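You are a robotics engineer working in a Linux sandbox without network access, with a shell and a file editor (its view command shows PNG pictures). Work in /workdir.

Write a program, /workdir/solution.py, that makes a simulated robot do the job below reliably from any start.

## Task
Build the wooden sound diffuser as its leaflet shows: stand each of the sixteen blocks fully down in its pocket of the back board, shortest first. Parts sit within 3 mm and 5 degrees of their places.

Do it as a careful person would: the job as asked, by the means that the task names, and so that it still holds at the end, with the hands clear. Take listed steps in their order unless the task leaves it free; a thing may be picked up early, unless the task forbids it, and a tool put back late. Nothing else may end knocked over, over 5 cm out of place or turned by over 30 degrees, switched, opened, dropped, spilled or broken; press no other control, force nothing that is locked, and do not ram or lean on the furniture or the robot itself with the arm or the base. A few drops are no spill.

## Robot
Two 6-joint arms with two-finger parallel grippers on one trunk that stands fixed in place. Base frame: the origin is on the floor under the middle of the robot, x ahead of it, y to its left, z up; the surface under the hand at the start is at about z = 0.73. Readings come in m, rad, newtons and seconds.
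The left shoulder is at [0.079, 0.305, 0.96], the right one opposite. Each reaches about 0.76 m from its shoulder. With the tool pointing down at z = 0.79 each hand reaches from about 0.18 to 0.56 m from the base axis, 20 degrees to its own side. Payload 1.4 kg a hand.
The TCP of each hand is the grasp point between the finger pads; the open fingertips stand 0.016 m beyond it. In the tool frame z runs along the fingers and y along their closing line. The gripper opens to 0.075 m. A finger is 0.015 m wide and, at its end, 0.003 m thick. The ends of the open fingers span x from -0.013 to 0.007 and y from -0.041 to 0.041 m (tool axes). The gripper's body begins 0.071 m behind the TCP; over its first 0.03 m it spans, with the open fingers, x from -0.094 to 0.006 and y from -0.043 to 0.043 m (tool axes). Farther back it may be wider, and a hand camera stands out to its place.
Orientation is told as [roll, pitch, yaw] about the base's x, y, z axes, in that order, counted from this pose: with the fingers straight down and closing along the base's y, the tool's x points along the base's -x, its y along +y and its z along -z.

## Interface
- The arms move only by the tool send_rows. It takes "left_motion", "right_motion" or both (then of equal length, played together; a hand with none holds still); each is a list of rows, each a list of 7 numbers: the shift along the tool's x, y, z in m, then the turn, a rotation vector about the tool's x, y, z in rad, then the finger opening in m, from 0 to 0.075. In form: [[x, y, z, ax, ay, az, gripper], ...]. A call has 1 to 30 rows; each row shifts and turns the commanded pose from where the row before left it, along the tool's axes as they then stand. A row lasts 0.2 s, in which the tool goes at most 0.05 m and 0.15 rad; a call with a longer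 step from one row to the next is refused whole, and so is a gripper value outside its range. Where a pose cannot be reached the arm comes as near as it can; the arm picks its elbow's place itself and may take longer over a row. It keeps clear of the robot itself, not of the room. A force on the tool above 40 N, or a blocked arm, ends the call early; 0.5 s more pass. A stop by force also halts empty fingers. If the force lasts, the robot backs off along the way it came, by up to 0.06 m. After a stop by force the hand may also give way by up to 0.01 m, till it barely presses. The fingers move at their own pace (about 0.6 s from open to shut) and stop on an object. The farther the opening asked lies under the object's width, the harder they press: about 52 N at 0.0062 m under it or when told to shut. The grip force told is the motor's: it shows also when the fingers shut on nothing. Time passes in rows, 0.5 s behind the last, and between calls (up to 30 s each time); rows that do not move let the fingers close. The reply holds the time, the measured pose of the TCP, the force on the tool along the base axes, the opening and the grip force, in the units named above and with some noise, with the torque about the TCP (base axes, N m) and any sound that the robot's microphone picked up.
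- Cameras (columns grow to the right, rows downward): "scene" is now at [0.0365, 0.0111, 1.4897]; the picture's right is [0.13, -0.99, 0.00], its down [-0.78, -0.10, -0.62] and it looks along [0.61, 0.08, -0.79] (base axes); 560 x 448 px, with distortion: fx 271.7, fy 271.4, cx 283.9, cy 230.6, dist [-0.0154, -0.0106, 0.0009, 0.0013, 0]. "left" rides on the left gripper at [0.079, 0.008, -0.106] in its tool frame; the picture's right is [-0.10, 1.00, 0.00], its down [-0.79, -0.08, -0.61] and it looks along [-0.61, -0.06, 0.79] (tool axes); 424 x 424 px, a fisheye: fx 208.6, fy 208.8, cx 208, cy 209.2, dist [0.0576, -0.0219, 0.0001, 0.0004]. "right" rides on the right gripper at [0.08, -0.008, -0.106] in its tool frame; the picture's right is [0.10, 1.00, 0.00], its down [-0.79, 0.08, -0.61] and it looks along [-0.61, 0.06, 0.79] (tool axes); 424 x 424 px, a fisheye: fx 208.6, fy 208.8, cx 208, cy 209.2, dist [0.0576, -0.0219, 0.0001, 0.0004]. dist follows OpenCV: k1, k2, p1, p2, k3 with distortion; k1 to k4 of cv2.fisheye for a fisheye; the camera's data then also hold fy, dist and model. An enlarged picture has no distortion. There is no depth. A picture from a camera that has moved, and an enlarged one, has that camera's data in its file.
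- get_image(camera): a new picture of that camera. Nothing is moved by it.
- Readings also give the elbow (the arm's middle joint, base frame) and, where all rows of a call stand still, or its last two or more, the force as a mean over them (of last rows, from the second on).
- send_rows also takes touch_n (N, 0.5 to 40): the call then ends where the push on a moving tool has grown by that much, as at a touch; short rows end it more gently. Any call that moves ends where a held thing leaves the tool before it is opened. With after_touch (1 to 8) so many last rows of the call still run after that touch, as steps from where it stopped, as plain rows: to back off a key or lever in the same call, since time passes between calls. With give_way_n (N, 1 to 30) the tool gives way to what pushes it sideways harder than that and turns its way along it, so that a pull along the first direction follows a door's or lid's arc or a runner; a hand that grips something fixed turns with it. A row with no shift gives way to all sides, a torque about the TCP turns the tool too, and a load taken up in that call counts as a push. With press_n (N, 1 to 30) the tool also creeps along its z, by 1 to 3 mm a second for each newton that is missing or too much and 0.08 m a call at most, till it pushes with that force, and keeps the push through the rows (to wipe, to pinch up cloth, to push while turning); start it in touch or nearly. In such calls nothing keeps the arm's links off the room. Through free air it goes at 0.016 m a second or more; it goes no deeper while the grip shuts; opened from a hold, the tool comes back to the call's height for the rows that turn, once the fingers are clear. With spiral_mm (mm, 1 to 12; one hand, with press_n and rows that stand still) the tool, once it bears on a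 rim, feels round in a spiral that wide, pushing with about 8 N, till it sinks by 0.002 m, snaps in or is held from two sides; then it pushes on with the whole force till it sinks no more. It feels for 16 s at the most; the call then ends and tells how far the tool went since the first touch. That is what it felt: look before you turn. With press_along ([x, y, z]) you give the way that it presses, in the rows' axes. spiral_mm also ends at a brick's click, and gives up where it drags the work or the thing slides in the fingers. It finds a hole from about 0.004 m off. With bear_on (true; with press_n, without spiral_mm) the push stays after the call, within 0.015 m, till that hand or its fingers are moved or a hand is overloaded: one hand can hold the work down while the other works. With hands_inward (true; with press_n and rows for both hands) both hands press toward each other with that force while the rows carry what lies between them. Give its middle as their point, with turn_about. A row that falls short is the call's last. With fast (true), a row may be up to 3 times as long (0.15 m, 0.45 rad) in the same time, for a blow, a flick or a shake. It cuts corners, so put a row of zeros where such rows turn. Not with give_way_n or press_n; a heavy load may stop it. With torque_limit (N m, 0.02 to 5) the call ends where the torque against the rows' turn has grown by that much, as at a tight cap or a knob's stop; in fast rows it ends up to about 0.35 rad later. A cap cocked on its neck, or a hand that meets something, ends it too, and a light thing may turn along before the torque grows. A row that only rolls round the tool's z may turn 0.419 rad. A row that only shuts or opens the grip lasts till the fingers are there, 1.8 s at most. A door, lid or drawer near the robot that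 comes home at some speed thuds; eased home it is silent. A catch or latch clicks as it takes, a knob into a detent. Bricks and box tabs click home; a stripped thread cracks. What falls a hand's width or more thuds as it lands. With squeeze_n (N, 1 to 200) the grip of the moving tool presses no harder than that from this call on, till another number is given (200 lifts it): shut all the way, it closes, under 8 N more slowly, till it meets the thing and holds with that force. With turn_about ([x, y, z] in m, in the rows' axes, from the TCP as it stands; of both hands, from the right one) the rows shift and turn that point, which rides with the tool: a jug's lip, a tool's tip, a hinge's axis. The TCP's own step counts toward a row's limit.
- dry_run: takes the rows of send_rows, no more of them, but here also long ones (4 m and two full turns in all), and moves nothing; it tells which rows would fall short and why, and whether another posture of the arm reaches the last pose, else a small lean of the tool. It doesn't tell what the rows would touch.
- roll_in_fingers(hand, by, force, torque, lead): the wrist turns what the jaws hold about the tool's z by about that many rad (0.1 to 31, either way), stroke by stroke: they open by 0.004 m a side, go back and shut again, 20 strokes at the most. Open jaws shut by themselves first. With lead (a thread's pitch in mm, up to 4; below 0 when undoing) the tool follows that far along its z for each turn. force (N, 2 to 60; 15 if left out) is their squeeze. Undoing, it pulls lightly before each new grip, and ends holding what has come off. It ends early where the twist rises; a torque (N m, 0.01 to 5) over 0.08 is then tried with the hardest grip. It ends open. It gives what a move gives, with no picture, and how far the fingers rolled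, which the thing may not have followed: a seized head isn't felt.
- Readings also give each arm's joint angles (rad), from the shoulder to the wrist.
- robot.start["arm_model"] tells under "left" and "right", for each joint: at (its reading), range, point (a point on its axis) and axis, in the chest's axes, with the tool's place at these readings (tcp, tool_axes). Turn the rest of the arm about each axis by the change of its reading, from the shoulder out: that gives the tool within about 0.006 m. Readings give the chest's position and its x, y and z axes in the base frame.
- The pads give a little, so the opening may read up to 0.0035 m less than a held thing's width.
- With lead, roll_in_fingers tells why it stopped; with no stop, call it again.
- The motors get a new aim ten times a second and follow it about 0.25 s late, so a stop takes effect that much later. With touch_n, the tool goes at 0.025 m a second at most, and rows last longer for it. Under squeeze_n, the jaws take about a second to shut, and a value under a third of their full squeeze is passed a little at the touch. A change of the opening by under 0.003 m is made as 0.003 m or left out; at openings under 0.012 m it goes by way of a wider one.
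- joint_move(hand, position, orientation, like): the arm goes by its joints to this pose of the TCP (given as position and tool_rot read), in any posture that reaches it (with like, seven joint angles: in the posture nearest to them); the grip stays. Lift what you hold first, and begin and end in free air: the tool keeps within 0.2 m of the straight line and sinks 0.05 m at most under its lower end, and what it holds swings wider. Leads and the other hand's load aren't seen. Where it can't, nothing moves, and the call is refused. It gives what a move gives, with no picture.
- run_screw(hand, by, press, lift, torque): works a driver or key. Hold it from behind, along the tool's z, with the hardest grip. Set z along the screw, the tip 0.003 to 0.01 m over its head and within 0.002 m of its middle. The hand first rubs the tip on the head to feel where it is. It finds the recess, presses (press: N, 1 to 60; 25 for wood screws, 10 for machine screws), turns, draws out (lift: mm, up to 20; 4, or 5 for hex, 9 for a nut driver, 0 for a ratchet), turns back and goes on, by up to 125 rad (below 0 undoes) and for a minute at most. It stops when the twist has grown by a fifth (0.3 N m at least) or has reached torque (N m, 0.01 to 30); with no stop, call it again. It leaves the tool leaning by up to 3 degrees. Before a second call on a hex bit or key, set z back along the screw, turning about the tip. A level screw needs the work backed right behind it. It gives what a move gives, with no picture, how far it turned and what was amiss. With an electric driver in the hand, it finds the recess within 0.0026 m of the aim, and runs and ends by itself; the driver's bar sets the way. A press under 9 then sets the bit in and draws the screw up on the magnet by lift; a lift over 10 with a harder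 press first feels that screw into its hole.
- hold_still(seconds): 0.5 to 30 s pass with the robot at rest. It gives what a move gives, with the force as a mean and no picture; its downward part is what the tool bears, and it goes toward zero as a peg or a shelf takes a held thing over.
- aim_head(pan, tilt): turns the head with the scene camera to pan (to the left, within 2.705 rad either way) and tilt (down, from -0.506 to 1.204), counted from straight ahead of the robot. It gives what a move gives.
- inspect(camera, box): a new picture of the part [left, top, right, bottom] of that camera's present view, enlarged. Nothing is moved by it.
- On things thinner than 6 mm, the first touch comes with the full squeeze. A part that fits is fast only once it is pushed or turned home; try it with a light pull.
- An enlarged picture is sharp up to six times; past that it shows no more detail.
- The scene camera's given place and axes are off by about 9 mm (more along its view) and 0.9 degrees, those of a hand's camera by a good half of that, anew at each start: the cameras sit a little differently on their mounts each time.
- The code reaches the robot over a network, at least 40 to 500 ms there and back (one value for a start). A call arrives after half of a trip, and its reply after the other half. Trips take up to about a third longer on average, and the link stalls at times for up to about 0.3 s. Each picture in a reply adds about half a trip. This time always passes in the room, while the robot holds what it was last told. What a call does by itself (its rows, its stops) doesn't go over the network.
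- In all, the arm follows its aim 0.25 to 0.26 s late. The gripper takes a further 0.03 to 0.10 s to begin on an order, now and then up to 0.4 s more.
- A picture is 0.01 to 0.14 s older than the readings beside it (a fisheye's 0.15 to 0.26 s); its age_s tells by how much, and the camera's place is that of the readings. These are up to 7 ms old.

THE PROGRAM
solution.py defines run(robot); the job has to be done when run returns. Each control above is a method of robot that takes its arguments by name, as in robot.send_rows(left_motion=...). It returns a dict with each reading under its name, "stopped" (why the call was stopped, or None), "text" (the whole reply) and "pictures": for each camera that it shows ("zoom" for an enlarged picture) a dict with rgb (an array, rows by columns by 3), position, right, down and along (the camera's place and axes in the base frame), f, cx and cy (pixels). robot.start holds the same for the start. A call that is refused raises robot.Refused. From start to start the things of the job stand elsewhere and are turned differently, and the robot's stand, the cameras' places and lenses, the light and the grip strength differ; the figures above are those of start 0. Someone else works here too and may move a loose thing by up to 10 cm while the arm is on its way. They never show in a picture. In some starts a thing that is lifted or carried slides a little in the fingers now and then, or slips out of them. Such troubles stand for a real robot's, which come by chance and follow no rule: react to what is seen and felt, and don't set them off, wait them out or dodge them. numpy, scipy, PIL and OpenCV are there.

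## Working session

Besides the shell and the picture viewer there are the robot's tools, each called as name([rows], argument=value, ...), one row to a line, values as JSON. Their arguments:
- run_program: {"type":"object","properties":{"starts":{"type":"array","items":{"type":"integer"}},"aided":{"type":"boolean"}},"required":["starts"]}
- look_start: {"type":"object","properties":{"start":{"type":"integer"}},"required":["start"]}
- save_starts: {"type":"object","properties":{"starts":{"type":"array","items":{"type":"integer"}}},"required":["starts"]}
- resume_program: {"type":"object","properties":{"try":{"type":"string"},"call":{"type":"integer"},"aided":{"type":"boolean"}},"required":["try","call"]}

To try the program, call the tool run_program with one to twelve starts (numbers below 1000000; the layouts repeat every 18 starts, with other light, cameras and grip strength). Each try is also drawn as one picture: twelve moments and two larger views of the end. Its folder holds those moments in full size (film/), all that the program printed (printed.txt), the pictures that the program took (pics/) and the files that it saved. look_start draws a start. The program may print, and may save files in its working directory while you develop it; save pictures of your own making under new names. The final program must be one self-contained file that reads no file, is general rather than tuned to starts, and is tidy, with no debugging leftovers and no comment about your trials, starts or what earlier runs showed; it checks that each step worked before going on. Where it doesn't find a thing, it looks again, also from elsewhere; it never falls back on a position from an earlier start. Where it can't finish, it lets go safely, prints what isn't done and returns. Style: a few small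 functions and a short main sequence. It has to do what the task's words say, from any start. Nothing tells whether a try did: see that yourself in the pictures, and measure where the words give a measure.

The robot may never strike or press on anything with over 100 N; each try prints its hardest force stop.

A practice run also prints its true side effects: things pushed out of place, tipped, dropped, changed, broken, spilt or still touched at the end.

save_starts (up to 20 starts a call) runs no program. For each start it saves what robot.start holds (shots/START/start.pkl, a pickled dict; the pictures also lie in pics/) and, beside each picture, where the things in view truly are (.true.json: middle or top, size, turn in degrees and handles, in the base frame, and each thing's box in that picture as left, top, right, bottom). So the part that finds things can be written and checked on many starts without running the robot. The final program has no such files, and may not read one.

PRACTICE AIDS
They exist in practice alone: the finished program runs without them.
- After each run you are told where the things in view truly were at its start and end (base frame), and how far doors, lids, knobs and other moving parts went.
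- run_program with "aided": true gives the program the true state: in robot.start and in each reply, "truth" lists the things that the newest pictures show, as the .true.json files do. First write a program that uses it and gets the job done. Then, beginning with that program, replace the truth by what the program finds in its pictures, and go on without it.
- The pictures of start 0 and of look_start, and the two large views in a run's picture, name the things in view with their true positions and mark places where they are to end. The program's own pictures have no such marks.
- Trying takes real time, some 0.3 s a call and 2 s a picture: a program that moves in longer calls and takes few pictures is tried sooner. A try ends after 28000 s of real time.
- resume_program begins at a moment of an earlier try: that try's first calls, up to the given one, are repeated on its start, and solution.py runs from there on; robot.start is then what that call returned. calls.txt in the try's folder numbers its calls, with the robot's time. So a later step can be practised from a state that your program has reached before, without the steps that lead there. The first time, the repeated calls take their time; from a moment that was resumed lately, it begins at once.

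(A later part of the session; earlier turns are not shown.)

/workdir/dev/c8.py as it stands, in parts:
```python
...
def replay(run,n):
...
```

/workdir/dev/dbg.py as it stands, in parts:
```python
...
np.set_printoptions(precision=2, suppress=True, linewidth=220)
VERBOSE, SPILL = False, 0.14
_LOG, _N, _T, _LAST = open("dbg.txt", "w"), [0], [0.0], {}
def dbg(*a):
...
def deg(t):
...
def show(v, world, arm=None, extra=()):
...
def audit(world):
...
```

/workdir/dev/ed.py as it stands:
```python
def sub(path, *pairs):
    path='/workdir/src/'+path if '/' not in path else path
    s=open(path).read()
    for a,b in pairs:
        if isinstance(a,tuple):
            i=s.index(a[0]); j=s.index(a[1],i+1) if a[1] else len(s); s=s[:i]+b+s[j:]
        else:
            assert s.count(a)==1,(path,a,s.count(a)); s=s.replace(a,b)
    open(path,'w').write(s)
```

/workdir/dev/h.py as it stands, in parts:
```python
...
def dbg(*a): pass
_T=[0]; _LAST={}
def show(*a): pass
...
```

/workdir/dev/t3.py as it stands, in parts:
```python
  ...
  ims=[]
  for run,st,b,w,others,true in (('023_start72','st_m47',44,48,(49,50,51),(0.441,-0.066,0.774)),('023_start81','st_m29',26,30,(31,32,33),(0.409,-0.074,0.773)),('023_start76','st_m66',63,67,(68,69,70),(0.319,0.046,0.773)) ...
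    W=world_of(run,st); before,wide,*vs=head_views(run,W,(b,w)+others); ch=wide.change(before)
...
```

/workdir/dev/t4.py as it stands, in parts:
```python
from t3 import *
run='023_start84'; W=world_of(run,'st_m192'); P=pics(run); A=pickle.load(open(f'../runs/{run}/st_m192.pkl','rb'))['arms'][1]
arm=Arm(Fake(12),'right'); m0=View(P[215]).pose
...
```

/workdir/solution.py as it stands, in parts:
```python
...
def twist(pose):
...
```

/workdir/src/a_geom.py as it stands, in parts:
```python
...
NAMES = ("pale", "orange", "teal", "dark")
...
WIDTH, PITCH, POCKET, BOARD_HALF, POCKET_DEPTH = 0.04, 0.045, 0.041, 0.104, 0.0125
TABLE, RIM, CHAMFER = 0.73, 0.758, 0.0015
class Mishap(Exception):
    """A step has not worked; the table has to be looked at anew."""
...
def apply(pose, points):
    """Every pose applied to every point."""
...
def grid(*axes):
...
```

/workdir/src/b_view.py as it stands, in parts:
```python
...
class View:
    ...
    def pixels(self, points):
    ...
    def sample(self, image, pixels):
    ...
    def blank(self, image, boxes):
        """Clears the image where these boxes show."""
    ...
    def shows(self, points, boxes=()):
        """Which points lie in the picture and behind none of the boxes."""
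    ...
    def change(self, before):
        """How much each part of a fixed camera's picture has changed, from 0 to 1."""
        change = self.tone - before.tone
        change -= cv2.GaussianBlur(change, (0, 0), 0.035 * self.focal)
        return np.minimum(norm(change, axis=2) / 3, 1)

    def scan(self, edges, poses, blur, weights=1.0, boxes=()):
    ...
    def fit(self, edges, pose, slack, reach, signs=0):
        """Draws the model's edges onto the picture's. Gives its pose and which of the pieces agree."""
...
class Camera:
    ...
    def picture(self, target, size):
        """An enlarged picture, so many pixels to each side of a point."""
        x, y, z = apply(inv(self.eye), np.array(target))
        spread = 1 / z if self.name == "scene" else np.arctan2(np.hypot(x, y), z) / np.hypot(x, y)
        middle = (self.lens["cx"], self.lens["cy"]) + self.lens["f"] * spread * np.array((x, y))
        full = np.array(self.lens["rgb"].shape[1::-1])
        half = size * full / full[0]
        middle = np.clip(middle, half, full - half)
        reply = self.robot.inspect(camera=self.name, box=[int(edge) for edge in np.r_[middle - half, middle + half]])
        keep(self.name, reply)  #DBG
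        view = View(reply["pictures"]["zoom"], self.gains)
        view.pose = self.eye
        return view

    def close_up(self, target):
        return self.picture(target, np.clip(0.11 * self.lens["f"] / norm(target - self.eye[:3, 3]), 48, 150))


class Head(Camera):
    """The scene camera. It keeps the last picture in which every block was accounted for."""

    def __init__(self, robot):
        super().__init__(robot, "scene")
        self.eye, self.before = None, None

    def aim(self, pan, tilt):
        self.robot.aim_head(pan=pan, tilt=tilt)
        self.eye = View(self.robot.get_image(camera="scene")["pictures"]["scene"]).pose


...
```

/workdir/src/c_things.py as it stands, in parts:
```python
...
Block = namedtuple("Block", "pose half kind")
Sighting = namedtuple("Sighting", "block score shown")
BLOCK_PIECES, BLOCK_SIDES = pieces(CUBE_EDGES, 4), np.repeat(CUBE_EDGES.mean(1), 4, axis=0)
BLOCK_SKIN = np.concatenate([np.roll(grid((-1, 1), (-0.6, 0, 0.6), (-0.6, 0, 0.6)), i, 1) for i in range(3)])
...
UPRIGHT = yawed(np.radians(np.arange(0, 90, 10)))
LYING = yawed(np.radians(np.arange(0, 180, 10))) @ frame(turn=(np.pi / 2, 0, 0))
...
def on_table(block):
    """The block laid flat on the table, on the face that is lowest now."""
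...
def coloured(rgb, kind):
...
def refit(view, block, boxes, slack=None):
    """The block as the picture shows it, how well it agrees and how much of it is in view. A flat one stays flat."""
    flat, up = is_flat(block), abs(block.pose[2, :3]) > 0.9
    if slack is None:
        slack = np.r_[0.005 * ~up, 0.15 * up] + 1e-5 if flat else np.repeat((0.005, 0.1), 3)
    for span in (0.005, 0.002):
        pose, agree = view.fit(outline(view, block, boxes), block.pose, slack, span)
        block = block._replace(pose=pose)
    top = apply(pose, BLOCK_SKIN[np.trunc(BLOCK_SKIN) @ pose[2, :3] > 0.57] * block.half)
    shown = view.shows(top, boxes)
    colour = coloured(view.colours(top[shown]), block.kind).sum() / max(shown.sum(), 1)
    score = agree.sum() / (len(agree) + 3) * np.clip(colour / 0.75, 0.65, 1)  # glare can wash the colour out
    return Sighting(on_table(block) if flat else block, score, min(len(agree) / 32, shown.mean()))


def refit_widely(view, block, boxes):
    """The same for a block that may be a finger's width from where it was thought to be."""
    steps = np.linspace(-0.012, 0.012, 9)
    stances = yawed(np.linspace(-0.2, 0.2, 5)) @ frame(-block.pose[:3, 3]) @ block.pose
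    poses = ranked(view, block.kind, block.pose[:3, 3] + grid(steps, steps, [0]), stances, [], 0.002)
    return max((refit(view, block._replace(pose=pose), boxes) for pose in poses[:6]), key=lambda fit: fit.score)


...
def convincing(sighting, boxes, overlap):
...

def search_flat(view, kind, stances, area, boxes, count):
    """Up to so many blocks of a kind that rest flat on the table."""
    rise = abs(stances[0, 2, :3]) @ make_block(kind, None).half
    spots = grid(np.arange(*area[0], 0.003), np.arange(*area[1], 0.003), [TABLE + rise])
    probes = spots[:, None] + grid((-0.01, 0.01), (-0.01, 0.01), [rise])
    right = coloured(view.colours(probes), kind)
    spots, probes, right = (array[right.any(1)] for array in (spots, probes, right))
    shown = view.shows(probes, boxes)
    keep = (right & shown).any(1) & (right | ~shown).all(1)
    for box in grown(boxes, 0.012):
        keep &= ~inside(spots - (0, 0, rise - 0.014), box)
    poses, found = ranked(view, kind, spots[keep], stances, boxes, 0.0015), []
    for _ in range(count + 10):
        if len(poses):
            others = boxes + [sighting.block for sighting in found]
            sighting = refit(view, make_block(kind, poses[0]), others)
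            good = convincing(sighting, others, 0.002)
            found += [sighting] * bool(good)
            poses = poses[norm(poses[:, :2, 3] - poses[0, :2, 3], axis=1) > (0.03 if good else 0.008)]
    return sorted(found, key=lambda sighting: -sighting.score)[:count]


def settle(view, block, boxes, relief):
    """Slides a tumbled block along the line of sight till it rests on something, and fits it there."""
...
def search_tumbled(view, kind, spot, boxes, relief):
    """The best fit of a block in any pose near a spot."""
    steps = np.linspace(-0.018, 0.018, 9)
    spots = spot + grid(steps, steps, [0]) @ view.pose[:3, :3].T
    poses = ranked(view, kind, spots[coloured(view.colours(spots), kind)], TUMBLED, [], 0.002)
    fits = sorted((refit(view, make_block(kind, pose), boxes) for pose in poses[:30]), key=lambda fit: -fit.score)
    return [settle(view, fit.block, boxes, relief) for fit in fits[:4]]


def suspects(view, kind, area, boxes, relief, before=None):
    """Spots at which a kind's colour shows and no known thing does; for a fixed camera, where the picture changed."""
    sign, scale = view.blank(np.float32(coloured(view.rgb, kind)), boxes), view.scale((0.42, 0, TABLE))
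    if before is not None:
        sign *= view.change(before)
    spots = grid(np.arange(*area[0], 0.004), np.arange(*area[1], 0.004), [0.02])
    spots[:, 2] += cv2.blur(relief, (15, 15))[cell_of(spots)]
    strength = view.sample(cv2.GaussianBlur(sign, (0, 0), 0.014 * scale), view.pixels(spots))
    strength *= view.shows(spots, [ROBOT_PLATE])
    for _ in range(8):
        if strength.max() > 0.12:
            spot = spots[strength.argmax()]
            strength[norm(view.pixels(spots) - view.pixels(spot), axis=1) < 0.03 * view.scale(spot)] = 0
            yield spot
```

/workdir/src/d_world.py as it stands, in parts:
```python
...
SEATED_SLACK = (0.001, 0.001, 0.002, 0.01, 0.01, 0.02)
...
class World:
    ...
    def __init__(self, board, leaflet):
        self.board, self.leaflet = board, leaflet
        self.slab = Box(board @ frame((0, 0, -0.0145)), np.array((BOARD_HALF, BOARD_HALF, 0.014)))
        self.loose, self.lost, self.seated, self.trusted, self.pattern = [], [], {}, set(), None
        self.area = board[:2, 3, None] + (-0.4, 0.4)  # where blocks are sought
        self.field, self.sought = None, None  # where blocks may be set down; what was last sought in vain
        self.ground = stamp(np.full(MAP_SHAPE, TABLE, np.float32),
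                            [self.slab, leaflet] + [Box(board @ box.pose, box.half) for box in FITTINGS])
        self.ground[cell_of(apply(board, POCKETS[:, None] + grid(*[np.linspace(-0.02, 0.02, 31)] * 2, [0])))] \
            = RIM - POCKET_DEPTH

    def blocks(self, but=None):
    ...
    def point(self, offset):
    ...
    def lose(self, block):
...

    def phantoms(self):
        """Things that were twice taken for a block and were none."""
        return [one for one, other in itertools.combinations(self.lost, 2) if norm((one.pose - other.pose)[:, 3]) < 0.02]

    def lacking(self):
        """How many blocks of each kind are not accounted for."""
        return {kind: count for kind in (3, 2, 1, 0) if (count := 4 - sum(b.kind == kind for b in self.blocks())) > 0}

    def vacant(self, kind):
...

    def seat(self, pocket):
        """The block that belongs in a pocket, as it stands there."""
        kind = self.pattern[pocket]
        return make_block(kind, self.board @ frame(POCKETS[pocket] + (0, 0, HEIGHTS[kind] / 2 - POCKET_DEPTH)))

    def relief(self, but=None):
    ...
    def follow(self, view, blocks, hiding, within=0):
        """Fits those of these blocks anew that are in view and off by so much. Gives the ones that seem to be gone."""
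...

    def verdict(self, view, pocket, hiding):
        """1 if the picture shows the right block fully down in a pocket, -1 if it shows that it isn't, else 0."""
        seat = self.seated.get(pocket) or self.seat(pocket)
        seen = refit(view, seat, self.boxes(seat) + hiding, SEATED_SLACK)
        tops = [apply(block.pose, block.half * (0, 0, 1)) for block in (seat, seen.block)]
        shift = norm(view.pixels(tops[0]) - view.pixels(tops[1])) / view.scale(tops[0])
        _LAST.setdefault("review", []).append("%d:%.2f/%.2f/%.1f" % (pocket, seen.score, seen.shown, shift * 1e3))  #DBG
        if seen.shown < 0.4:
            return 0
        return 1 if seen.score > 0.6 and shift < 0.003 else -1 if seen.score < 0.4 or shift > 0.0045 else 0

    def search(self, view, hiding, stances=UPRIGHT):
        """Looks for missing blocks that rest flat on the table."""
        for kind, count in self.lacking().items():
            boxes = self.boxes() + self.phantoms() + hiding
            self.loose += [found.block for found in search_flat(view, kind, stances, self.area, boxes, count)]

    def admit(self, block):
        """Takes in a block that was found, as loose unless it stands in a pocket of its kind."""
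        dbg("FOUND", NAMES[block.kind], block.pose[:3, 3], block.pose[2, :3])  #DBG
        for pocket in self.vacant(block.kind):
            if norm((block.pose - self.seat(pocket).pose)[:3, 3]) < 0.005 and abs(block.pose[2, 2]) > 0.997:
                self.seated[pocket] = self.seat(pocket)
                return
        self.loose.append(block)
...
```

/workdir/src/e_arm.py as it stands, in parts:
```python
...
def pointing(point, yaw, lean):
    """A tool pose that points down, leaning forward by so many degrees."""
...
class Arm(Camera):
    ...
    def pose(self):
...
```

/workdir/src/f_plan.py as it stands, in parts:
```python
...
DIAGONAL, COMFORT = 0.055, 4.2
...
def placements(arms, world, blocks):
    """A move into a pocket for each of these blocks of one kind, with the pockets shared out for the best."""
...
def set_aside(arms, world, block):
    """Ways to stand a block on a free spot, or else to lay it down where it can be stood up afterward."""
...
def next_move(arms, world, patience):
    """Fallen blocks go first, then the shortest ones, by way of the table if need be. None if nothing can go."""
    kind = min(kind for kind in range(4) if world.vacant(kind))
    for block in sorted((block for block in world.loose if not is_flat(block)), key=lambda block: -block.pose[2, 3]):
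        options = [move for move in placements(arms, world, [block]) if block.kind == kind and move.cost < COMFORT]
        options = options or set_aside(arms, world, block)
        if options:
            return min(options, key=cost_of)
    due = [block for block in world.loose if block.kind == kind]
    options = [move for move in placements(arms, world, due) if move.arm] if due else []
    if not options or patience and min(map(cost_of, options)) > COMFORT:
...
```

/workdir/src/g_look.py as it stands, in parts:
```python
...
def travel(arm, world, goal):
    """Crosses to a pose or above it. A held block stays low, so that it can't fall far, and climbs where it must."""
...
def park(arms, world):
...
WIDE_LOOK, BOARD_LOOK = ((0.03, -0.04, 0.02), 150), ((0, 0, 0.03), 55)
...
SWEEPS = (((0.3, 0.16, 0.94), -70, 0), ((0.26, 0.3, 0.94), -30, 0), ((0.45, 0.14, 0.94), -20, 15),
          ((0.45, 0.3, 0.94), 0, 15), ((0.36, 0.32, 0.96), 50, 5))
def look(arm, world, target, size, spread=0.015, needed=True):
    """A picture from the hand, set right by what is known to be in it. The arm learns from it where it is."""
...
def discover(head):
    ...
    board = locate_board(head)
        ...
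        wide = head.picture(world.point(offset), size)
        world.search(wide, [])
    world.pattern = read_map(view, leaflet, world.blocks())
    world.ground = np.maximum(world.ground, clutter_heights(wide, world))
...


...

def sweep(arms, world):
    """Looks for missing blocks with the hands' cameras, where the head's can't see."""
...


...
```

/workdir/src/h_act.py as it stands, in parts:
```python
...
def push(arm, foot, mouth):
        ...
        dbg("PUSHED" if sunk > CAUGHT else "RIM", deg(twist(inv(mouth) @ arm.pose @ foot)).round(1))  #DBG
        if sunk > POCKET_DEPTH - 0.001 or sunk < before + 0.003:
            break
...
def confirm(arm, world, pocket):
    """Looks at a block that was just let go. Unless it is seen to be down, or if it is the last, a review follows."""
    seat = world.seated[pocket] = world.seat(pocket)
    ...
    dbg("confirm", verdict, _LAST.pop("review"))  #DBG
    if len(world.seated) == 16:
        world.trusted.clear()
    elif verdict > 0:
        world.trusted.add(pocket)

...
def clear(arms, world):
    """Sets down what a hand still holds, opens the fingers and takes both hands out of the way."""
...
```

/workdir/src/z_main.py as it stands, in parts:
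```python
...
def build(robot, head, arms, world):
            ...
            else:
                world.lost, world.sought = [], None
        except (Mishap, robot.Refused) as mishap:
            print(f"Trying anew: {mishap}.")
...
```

View /workdir/dev/z.png

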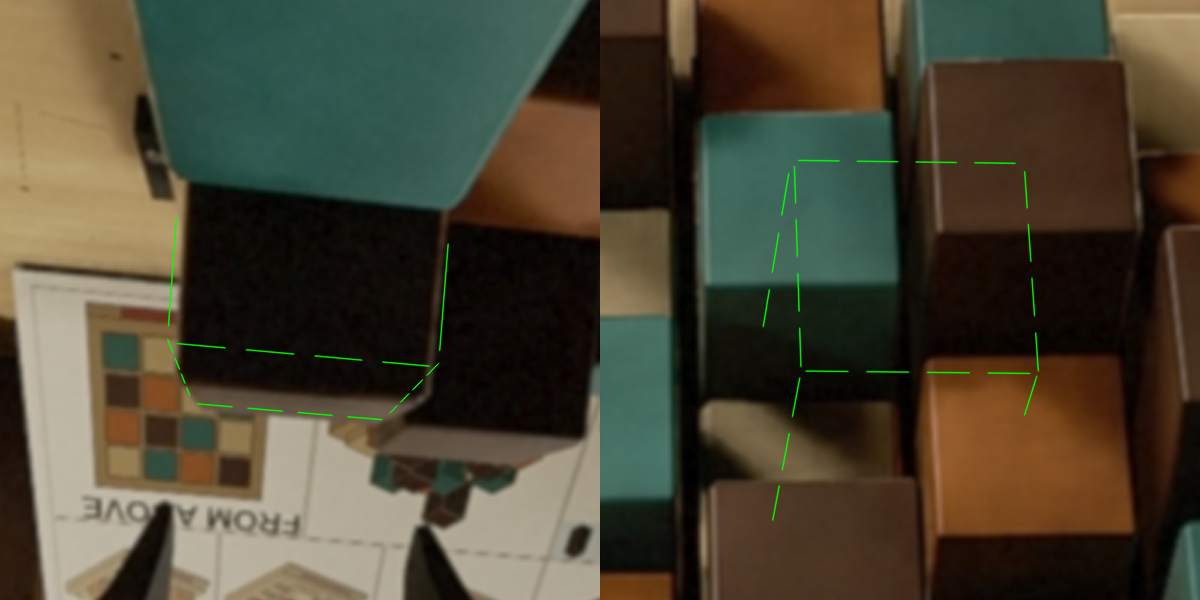

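```bash
cd /workdir/dev; cp -r ../src ../dev/src_023; python - <<'E'
from ed import sub
sub('b_view.py',
 ("""        return np.minimum(norm(change, axis=2) / 3, 1)
""","""        change = norm(change, axis=2) / 3
        return np.clip(change - np.median(change), 0, 1)
"""),
 (("class Head(Camera):","    def aim("),'''class Head(Camera):
    def __init__(self, robot):
        super().__init__(robot, "scene")
        self.eye = None

'''),
 ("""    def close_up(self, target):""","""    def boxes(self):
        return []

    def close_up(self, target):"""))
sub('c_things.py',
 ('Sighting = namedtuple("Sighting", "block score shown")','Sighting = namedtuple("Sighting", "block score shown edges")'),
 ("""    score = agree.sum() / (len(agree) + 3) * np.clip(colour / 0.75, 0.65, 1)  # glare can wash the colour out
    return Sighting(on_table(block) if flat else block, score, min(len(agree) / 32, shown.mean()))
""","""    edges = agree.sum() / (len(agree) + 3)
    score = edges * np.clip(colour / 0.75, 0.65, 1)  # glare can wash the colour out
    return Sighting(on_table(block) if flat else block, score, min(len(agree) / 32, shown.mean()), edges)


def score_of(sighting):
    return sighting.score
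"""),
 ("for pose in poses[:6]), key=lambda fit: fit.score)","for pose in poses[:6]), key=score_of)"),
 ('''def search_flat(view, kind, stances, area, boxes, count):
    """Up to so many blocks of a kind that rest flat on the table."""''','''def search_flat(view, kind, stances, area, boxes):
    """What looks like blocks of a kind that rest flat on the table, the best first."""'''),
 ("    for _ in range(count + 10):","    for _ in range(14):"),
 ("    return sorted(found, key=lambda sighting: -sighting.score)[:count]","    return sorted(found, key=score_of, reverse=True)"),
 ('''    """The best fit of a block in any pose near a spot."""''','''    """The best fits of a block in any pose near a spot."""'''),
 ("for pose in poses[:30]), key=lambda fit: -fit.score)\n    return [settle(view, fit.block, boxes, relief) for fit in fits[:4]]","for pose in poses[:30]), key=score_of)\n    return [settle(view, fit.block, boxes, relief) for fit in fits[-4:]]"),
 (('def suspects(','    spots = grid(np.arange(*area[0], 0.004)'),'''def suspects(view, kind, area, boxes, relief, weight):
    """Spots at which a kind's colour shows and no known thing does, the strongest first."""
    sign, scale = view.blank(np.float32(coloured(view.rgb, kind)), boxes) * weight, view.scale((0.42, 0, TABLE))
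'''))
sub('d_world.py',
 ("""        self.field, self.sought = None, None  # where blocks may be set down; what was last sought in vain
""","""        self.field, self.sought = None, None  # where blocks may be set down; what was last sought in vain
        self.before, self.earlier = None, []  # the head's last picture with all blocks accounted for, and these
        self.wide, self.change = None, 1  # the head's newest picture, and where it differs from that one
"""),
 (('    def phantoms(self):','    def lacking('),'''    def compare(self, wide):
        self.wide, self.change = wide, wide.change(self.before) if self.before else 1

    def changed(self, block):
        """Whether the head's picture has changed at a block's place, or can't tell."""
        if not self.before:
            return True
        skin = apply(block.pose, BLOCK_SKIN * block.half)
        skin = skin[self.wide.shows(skin, self.boxes(block)[1:])]
        return len(skin) < 20 or self.wide.sample(self.change, self.wide.pixels(skin)).mean() > 0.2

    def believes(self, sighting):
        """A find counts where such a block stood or the picture has changed, unless two there have proved false."""
        def count_near(blocks):
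            return sum(b.kind == block.kind and norm((b.pose - block.pose)[:3, 3]) < 0.02 for b in blocks)

        block = sighting.block
        return (convincing(sighting, self.blocks(), 0.004) and count_near(self.lost) < 2
                and (count_near(self.earlier) or self.changed(block)))

'''),
 (('    def verdict(',None),'''    def verdict(self, view, pocket, hiding):
        """1 if the picture shows the right block fully down in a pocket, -1 if it shows that it isn't, else 0."""
        seat = self.seated.get(pocket) or self.seat(pocket)
        seen = refit(view, seat, self.boxes(seat) + hiding, SEATED_SLACK)
        tops = [apply(block.pose, block.half * (0, 0, 1)) for block in (seat, seen.block)]
        shift = norm(view.pixels(tops[0]) - view.pixels(tops[1])) / view.scale(tops[0])
        _LAST.setdefault("review", []).append("%d:%.2f/%.2f/%.1f" % (pocket, seen.edges, seen.shown, shift * 1e3))  #DBG
        if seen.shown < 0.4:
            return 0
        return 1 if seen.edges > 0.65 and shift < 0.0025 else -1 if seen.edges < 0.55 or shift > 0.003 else 0

    def suspects(self, view, kind, area, hiding):
        weight = self.change if view is self.wide else 1
        return suspects(view, kind, area, self.boxes()[1:] + hiding, self.relief(), weight)

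    def admit(self, block):
        """Takes in a block that was found, as loose unless it stands in a pocket of its kind."""
        dbg("FOUND", NAMES[block.kind], block.pose[:3, 3], block.pose[2, :3])  #DBG
        for pocket in self.vacant(block.kind):
            if norm((block.pose - self.seat(pocket).pose)[:3, 3]) < 0.004 and abs(block.pose[2, 2]) > 0.999:
                self.seated[pocket] = self.seat(pocket)
                return
        self.loose.append(block)
'''))
sub('g_look.py',
 ("""        world.search(wide, [])
""","""        for kind, count in world.lacking().items():
            world.loose += [fit.block for fit in search_flat(wide, kind, UPRIGHT, world.area, world.boxes())[:count]]
"""),
 (('def sweep(',None),'''def look_down(arms, world, spot):
    """Brings the nearer hand above a spot. Gives that arm and its picture."""
    arm = arms[int(spot[1] < world.board[1, 3])]
    park([other for other in arms if other is not arm], world)
    travel(arm, world, pointing((max(spot[0], 0.25) + 0.02, spot[1], RIM + 0.14), -20 * arm.side, 10))
    return arm, look(arm, world, spot, 110, needed=False)


def vantages(head, arms, world, kind):
    """Ever more pictures in which a missing block might show, each with its camera and the area to be searched."""
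    yield head, world.wide, world.area
    for spot in world.suspects(world.wide, kind, world.area, []) if world.before else ():
        yield *look_down(arms, world, spot), spot[:2, None] + (-0.04, 0.04)
    for ((x, y, z), yaw, lean), arm in itertools.product(SWEEPS, arms):
        park([other for other in arms if other is not arm], world)
        travel(arm, world, pointing((x, y * arm.side + world.board[1, 3], z), yaw * arm.side, lean))
        yield arm, look(arm, world, apply(arm.pose, np.array((-0.05, 0, 0.17))), 165, needed=False), world.area


def sightings(head, arms, world, kind):
    """Batches of fits of a missing block, flat on the table or in any pose, from one picture after another."""
    for camera, view, area in vantages(head, arms, world, kind):
        boxes = world.boxes() + camera.boxes()
        yield [fit for stances in (UPRIGHT, LYING) for fit in search_flat(view, kind, stances, area, boxes)]
        for spot in world.suspects(view, kind, area, camera.boxes()):
            dbg("suspect", camera.name, NAMES[kind], spot)  #DBG
            yield search_tumbled(camera.close_up(spot), kind, spot, boxes, world.relief())


def seek(head, arms, world, kind):
    """Looks for a missing block till a fit is beyond doubt, or else takes the best one. Tells if it has found it."""
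    fits = []
    for batch in sightings(head, arms, world, kind):
        fits += filter(world.believes, batch)
        if batch: dbg("  fits", [(round(float(f.score), 2), bool(world.believes(f))) for f in batch][-4:], max(batch, key=score_of).block.pose[:3, 3])  #DBG
        if any(fit.score > 0.8 for fit in fits):
            break
    if fits:
        world.admit(max(fits, key=score_of).block)
    park(arms, world)
    return bool(fits)


def review(head, arms, world):
    """Checks the pockets. Where the head's camera doubts a seated block, a hand's camera decides."""
    view = head.picture(world.point(BOARD_LOOK[0]), BOARD_LOOK[1])
    for pocket in set(range(16)) - world.trusted:
        seat, verdict = world.seat(pocket), world.verdict(view, pocket, [])
        if pocket not in world.seated and verdict > 0 and seat.kind in world.lacking():
            world.seated[pocket] = seat
        elif pocket in world.seated and verdict < 0:
            arm, close = look_down(arms, world, seat.pose[:3, 3])
            if world.verdict(close, pocket, arm.boxes()) < 0:
                del world.seated[pocket]
            dbg("DOUBTED", pocket, pocket in world.seated, _LAST["review"][-2:])  #DBG
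    world.trusted = set(world.seated)
    park(arms, world)


def survey(head, arms, world):
    """Brings what is known up to date, and seeks the blocks that are not where they were."""
    world.compare(head.picture(world.point(WIDE_LOOK[0]), WIDE_LOOK[1]))
    for block in world.follow(world.wide, world.loose, [], 0.004):
        if world.changed(block) and world.follow(head.close_up(block.pose[:3, 3]), [block], []):
            world.lose(block)
    if world.lacking() or set(world.seated) - world.trusted:
        review(head, arms, world)
        dbg("review", [item for item in _LAST.pop("review", []) if int(item.split(":")[0]) in world.seated])  #DBG
    if world.lacking() != world.sought:
        for kind in world.lacking():
            while kind in world.lacking() and seek(head, arms, world, kind):
                pass
        world.sought = world.lacking()
    if not world.lacking():
        world.before, world.earlier = world.wide, world.blocks()
    dbg("survey", len(world.seated), len(world.loose), world.lacking(), audit(world))  #DBG
    n = _N[0]; _N[0] = world.wide.n; show(world.wide, world); _N[0] = n  #DBG
'''))
sub('b_view.py',("        view.pose = self.eye\n","        view.pose = self.eye\n        view.n = _N[0]  #DBG\n"))
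sub('f_plan.py',
 ("""        options = [move for move in placements(arms, world, [block]) if block.kind == kind and move.cost < COMFORT]
        options = options or set_aside(arms, world, block)
        if options:
            return min(options, key=cost_of)
""","""        for move in set_aside(arms, world, block):
            return move
"""),
 ('"""Fallen blocks go first, then the shortest ones, by way of the table if need be. None if nothing can go."""','"""Fallen blocks go back to the table, then the shortest go in, by a detour if need be. None if nothing can go."""'))
sub('h_act.py',
 ("""        if sunk > POCKET_DEPTH - 0.001 or""","""        if norm((mouth - arm.pose @ foot)[:2, 3]) > 0.008:
            raise Mishap("the block turns between the fingers")
        if sunk > POCKET_DEPTH - 0.001 or"""))
sub('z_main.py',
 ("""                world.lost, world.sought = [], None
""","""                world.mistrust()
"""))
sub('d_world.py',("    def compare(self, wide):",'''    def mistrust(self):
        """Has the blocks that are due sought anew, whether the picture has changed or not."""
        for block in [block for block in self.loose if block.kind == self.due()]:
            self.lose(block)
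        self.before, self.sought = None, None

    def compare(self, wide):'''),
 ("    def seat(self, pocket):",'''    def due(self):
        return min(kind for kind in range(4) if self.vacant(kind))

    def seat(self, pocket):'''))
sub('f_plan.py',("    kind = min(kind for kind in range(4) if world.vacant(kind))\n",""),("    due = [block for block in world.loose if block.kind == kind]\n","    due = [block for block in world.loose if block.kind == world.due()]\n"))
E
grep -h RIM ../runs/02[123]*/dbg.txt | awk -F'[][]' '{split($2,a," "); printf "%.0f ", sqrt(a[1]^2+a[2]^2)}'; echo; grep -h "review" ../runs/02[12]*/dbg.txt | tail -12 | cut -c1-420
```

```text
2 2 2 2 1 1 1 1 1 1 0 0 1 2 2 2 2 1 1 6 4 4 1 0 2 1 3 3 5 2 3 4 5 6 0 3 4 1 1 1 4 1 2 3 2 0 2 2 1 1 0 1 3 1 2 3 2 1 3 1 0 2 2 4 15 0 0 
788 p162 review ['1:0.76/0.44/0.2', '2:0.86/0.78/0.8', '3:0.73/0.38/0.1', '4:0.77/0.31/0.1', '5:0.78/0.75/0.4', '7:0.82/0.78/0.6', '8:0.78/0.62/0.4', '9:0.65/0.25/0.3', '10:0.89/0.75/0.4', '12:0.72/0.69/0.4', '13:0.82/0.78/0.2', '14:0.78/0.62/1.3', '15:0.82/0.78/0.3']
917 p190 review ['0:0.82/0.78/0.3', '1:0.62/0.41/0.6', '2:0.75/0.53/0.7', '3:0.70/0.22/0.0', '4:0.55/0.25/0.4', '5:0.85/0.75/0.5', '6:0.88/0.72/0.4', '7:0.75/0.28/0.5', '8:0.65/0.62/0.3', '9:0.52/0.28/0.3', '10:0.85/0.75/0.5', '11:0.77/0.72/0.5', '12:0.60/0.69/0.3', '13:0.79/0.78/0.3', '14:0.83/0.62/1.4', '15:0.86/0.78/0.5']
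332 p64 review ['3:0.84/0.69/0.3', '4:0.84/0.69/1.1', '9:0.87/0.62/0.8', '14:0.84/0.69/0.4']
483 p97 review ['1:0.80/0.69/0.4', '3:0.83/0.47/0.5', '4:0.80/0.69/1.1', '7:0.86/0.78/0.3', '9:0.83/0.62/0.8', '12:0.88/0.69/0.5', '14:0.84/0.69/0.4']
992 p193 review ['1:0.81/0.41/0.7', '2:0.86/0.78/0.2', '3:0.81/0.41/0.7', '4:0.77/0.31/0.3', '5:0.82/0.78/0.7', '7:0.84/0.50/0.1', '8:0.85/0.75/0.6', '9:0.59/0.19/1.2', '10:0.67/0.75/0.2', '11:0.81/0.72/0.6', '12:0.79/0.78/0.3', '13:0.88/0.69/0.5', '14:0.40/0.66/0.9', '15:0.89/0.78/0.5']
1043 p203 review ['0:0.88/0.69/1.0']
1094 p213 review ['0:0.88/0.69/1.0', '1:0.57/0.41/0.3', '2:0.75/0.53/0.4', '3:0.70/0.22/0.8', '4:0.77/0.31/0.1', '5:0.80/0.69/0.6', '6:0.88/0.72/0.2', '7:0.75/0.28/0.2', '8:0.89/0.75/0.7', '9:0.59/0.19/1.0', '10:0.47/0.72/0.2', '11:0.88/0.72/0.6', '12:0.68/0.69/0.4', '13:0.84/0.69/0.6', '14:0.71/0.66/0.8', '15:0.89/0.78/0.3']
755 p157 review ['0:0.88/0.69/0.3', '1:0.76/0.44/0.2', '2:0.75/0.53/1.1', '3:0.70/0.22/0.1', '4:0.62/0.31/0.4', '5:0.76/0.69/0.8', '6:0.88/0.72/0.4', '7:0.69/0.31/0.4', '8:0.83/0.66/0.5', '9:0.65/0.25/0.3', '10:0.58/0.75/0.2', '11:0.77/0.72/0.8', '12:0.79/0.78/0.2', '13:0.88/0.69/0.6', '14:0.71/0.66/0.6', '15:0.79/0.78/0.4']
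886 p162 review ['0:0.88/0.69/0.1', '1:0.73/0.44/0.3', '2:0.68/0.50/1.1', '3:0.67/0.19/0.3', '4:0.59/0.19/0.8', '5:0.83/0.66/0.4', '6:0.85/0.72/0.3', '7:0.64/0.25/0.6', '8:0.74/0.62/0.5', '9:0.43/0.00/0.5', '10:0.77/0.72/0.7', '11:0.85/0.72/0.5', '12:0.80/0.69/0.5', '13:0.82/0.78/1.3', '14:0.78/0.62/0.7', '15:0.82/0.78/0.6']
34 p12 review []
367 p81 review ['12:0.84/0.69/0.6']
924 p187 review ['0:0.86/0.78/0.3', '1:0.46/0.44/0.7', '2:0.78/0.47/0.7', '3:0.62/0.22/1.0', '4:0.73/0.25/0.2', '5:0.86/0.78/1.0', '6:0.77/0.72/0.4', '7:0.30/0.25/0.2', '8:0.79/0.66/0.5', '9:0.35/0.31/0.5', '10:0.58/0.75/0.7', '11:0.88/0.72/0.3', '12:0.80/0.69/0.7', '13:0.89/0.78/1.4', '14:0.59/0.66/0.2', '15:0.82/0.78/0.2']
```

```bash
cd /workdir/dev; python - <<'E'
from ed import sub
sub('d_world.py',
 ("""        if seen.shown < 0.4:
            return 0
        return 1 if seen.edges > 0.65 and shift < 0.0025 else -1 if seen.edges < 0.55 or shift > 0.003 else 0
""","""        least, most = (0.4, 0.0045) if pocket in self.trusted else (0.55, 0.003)
        if seen.shown < 0.4:
            return 0
        return 1 if seen.edges > 0.65 and shift < 0.0025 else -1 if seen.edges < least or shift > most else 0
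"""))
sub('g_look.py',
 (('def review(','def survey('),'''def review(head, arms, world):
    """Checks the pockets. Where the head's camera leaves a doubt about a seated block, a hand's camera decides."""
    view = head.picture(world.point(BOARD_LOOK[0]), BOARD_LOOK[1])
    for pocket in range(16):
        seat, verdict = world.seat(pocket), world.verdict(view, pocket, [])
        if pocket not in world.seated:
            if verdict > 0 and seat.kind in world.lacking():
                world.seated[pocket] = seat
        elif (verdict < 0 and world.changed(world.seated[pocket])) if pocket in world.trusted else verdict < 1:
            arm, close = look_down(arms, world, seat.pose[:3, 3])
            if world.verdict(close, pocket, arm.boxes()) < 0:
                del world.seated[pocket]
            dbg("DOUBTED", pocket, pocket in world.seated, _LAST["review"][-2:])  #DBG
    world.trusted = set(world.seated)
    park(arms, world)


'''),
 ("""    if world.lacking() or set(world.seated) - world.trusted:
        review(head, arms, world)
        dbg("review", [item for item in _LAST.pop("review", []) if int(item.split(":")[0]) in world.seated])  #DBG
""","""    review(head, arms, world)
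    dbg("review", [item for item in _LAST.pop("review", []) if int(item.split(":")[0]) in world.seated])  #DBG
"""))
sub('h_act.py',
 ("""    if len(world.seated) == 16:
        world.trusted.clear()
    elif verdict > 0:
""","""    if verdict > 0:
"""),
 ("Unless it is seen to be down, or if it is the last, a review follows.","Unless it is seen to be down, the next review looks at it again."))
sub('z_main.py',("            world.trusted.clear()\n",""))
E
sed -i 's/SPILL = False, 0.14/SPILL = False, 0.16/' dbg.py; python build.py; python -m pyflakes ../solution.py 2>/dev/null | head; cat c1all; cat > t5.py <<'E'
from c8 import *
for run,n in (('023_start72',0),('023_start76',4),('023_start78',6),('023_start81',9),('023_start84',12),('023_start87',15),('022_start71',17)):
    r,H,W=replay(run,n); print(run,len(W.loose),W.pattern,deg(twist(W.board)))
E
python t5.py
```

```text
1609 lines
#!/bin/bash
export OMP_NUM_THREADS=1
timeout 560 python ${1:-c1.py} 0 1 2 3 4 5 6 7 8 > o1.txt 2>&1 & timeout 560 python ${1:-c1.py} 9 10 11 12 13 14 15 16 17 > o2.txt 2>&1; wait; cat o1.txt o2.txtTraceback (most recent call last):
  File "/workdir/dev/t5.py", line 3, in <module>
    r,H,W=replay(run,n); print(run,len(W.loose),W.pattern,deg(twist(W.board)))
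          ~~~~~~^^^^^^^
  File "/workdir/dev/c8.py", line 10, in replay
    r=R(run,n); H=Head(r); H.aim(0,1); e=H.eye.copy(); W=discover(H); return r,H,W
                                                         ~~~~~~~~^^^
  File "<string>", line 1174, in discover
  File "<string>", line 1159, in locate_board
  File "<string>", line 267, in picture
NameError: name '_N' is not defined. Did you mean: '_T'?
```

```bash
cd /workdir/dev; sed -i 's/^_T=\[0\]; _LAST={}/_T=[0]; _N=[0]; _LAST={}/' h.py; python t5.py
```

```text
023_start72 16 [np.int64(3), np.int64(1), np.int64(2), np.int64(0), np.int64(0), np.int64(2), np.int64(3), np.int64(1), np.int64(2), np.int64(0), np.int64(1), np.int64(3), np.int64(1), np.int64(3), np.int64(0), np.int64(2)] [422.808 -53.395 758.      0.      0.      0.786]
023_start76 14 [np.int64(3), np.int64(1), np.int64(2), np.int64(0), np.int64(0), np.int64(2), np.int64(3), np.int64(1), np.int64(2), np.int64(0), np.int64(1), np.int64(3), np.int64(1), np.int64(3), np.int64(0), np.int64(2)] [316.65  -54.419 758.      0.      0.     -0.004]
023_start78 16 [np.int64(3), np.int64(1), np.int64(2), np.int64(0), np.int64(0), np.int64(2), np.int64(3), np.int64(1), np.int64(2), np.int64(0), np.int64(1), np.int64(3), np.int64(1), np.int64(3), np.int64(0), np.int64(2)] [354.748 -39.131 758.      0.      0.     -0.324]
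023_start81 16 [np.int64(3), np.int64(1), np.int64(2), np.int64(0), np.int64(0), np.int64(2), np.int64(3), np.int64(1), np.int64(2), np.int64(0), np.int64(1), np.int64(3), np.int64(1), np.int64(3), np.int64(0), np.int64(2)] [461.707 -53.305 758.      0.      0.     -0.159]
023_start84 16 [np.int64(3), np.int64(1), np.int64(2), np.int64(0), np.int64(0), np.int64(2), np.int64(3), np.int64(1), np.int64(2), np.int64(0), np.int64(1), np.int64(3), np.int64(1), np.int64(3), np.int64(0), np.int64(2)] [360.256 -49.885 758.      0.      0.      0.619]
023_start87 15 [np.int64(3), np.int64(1), np.int64(2), np.int64(0), np.int64(0), np.int64(2), np.int64(3), np.int64(1), np.int64(2), np.int64(0), np.int64(1), np.int64(3), np.int64(1), np.int64(3), np.int64(0), np.int64(2)] [324.259  -1.85  758.      0.      0.     -0.096]
022_start71 15 [np.int64(3), np.int64(1), np.int64(2), np.int64(0), np.int64(0), np.int64(2), np.int64(3), np.int64(1), np.int64(2), np.int64(0), np.int64(1), np.int64(3), np.int64(1), np.int64(3), np.int64(0), np.int64(2)] [321.684 -60.606 758.      0.      0.     -0.429]
```

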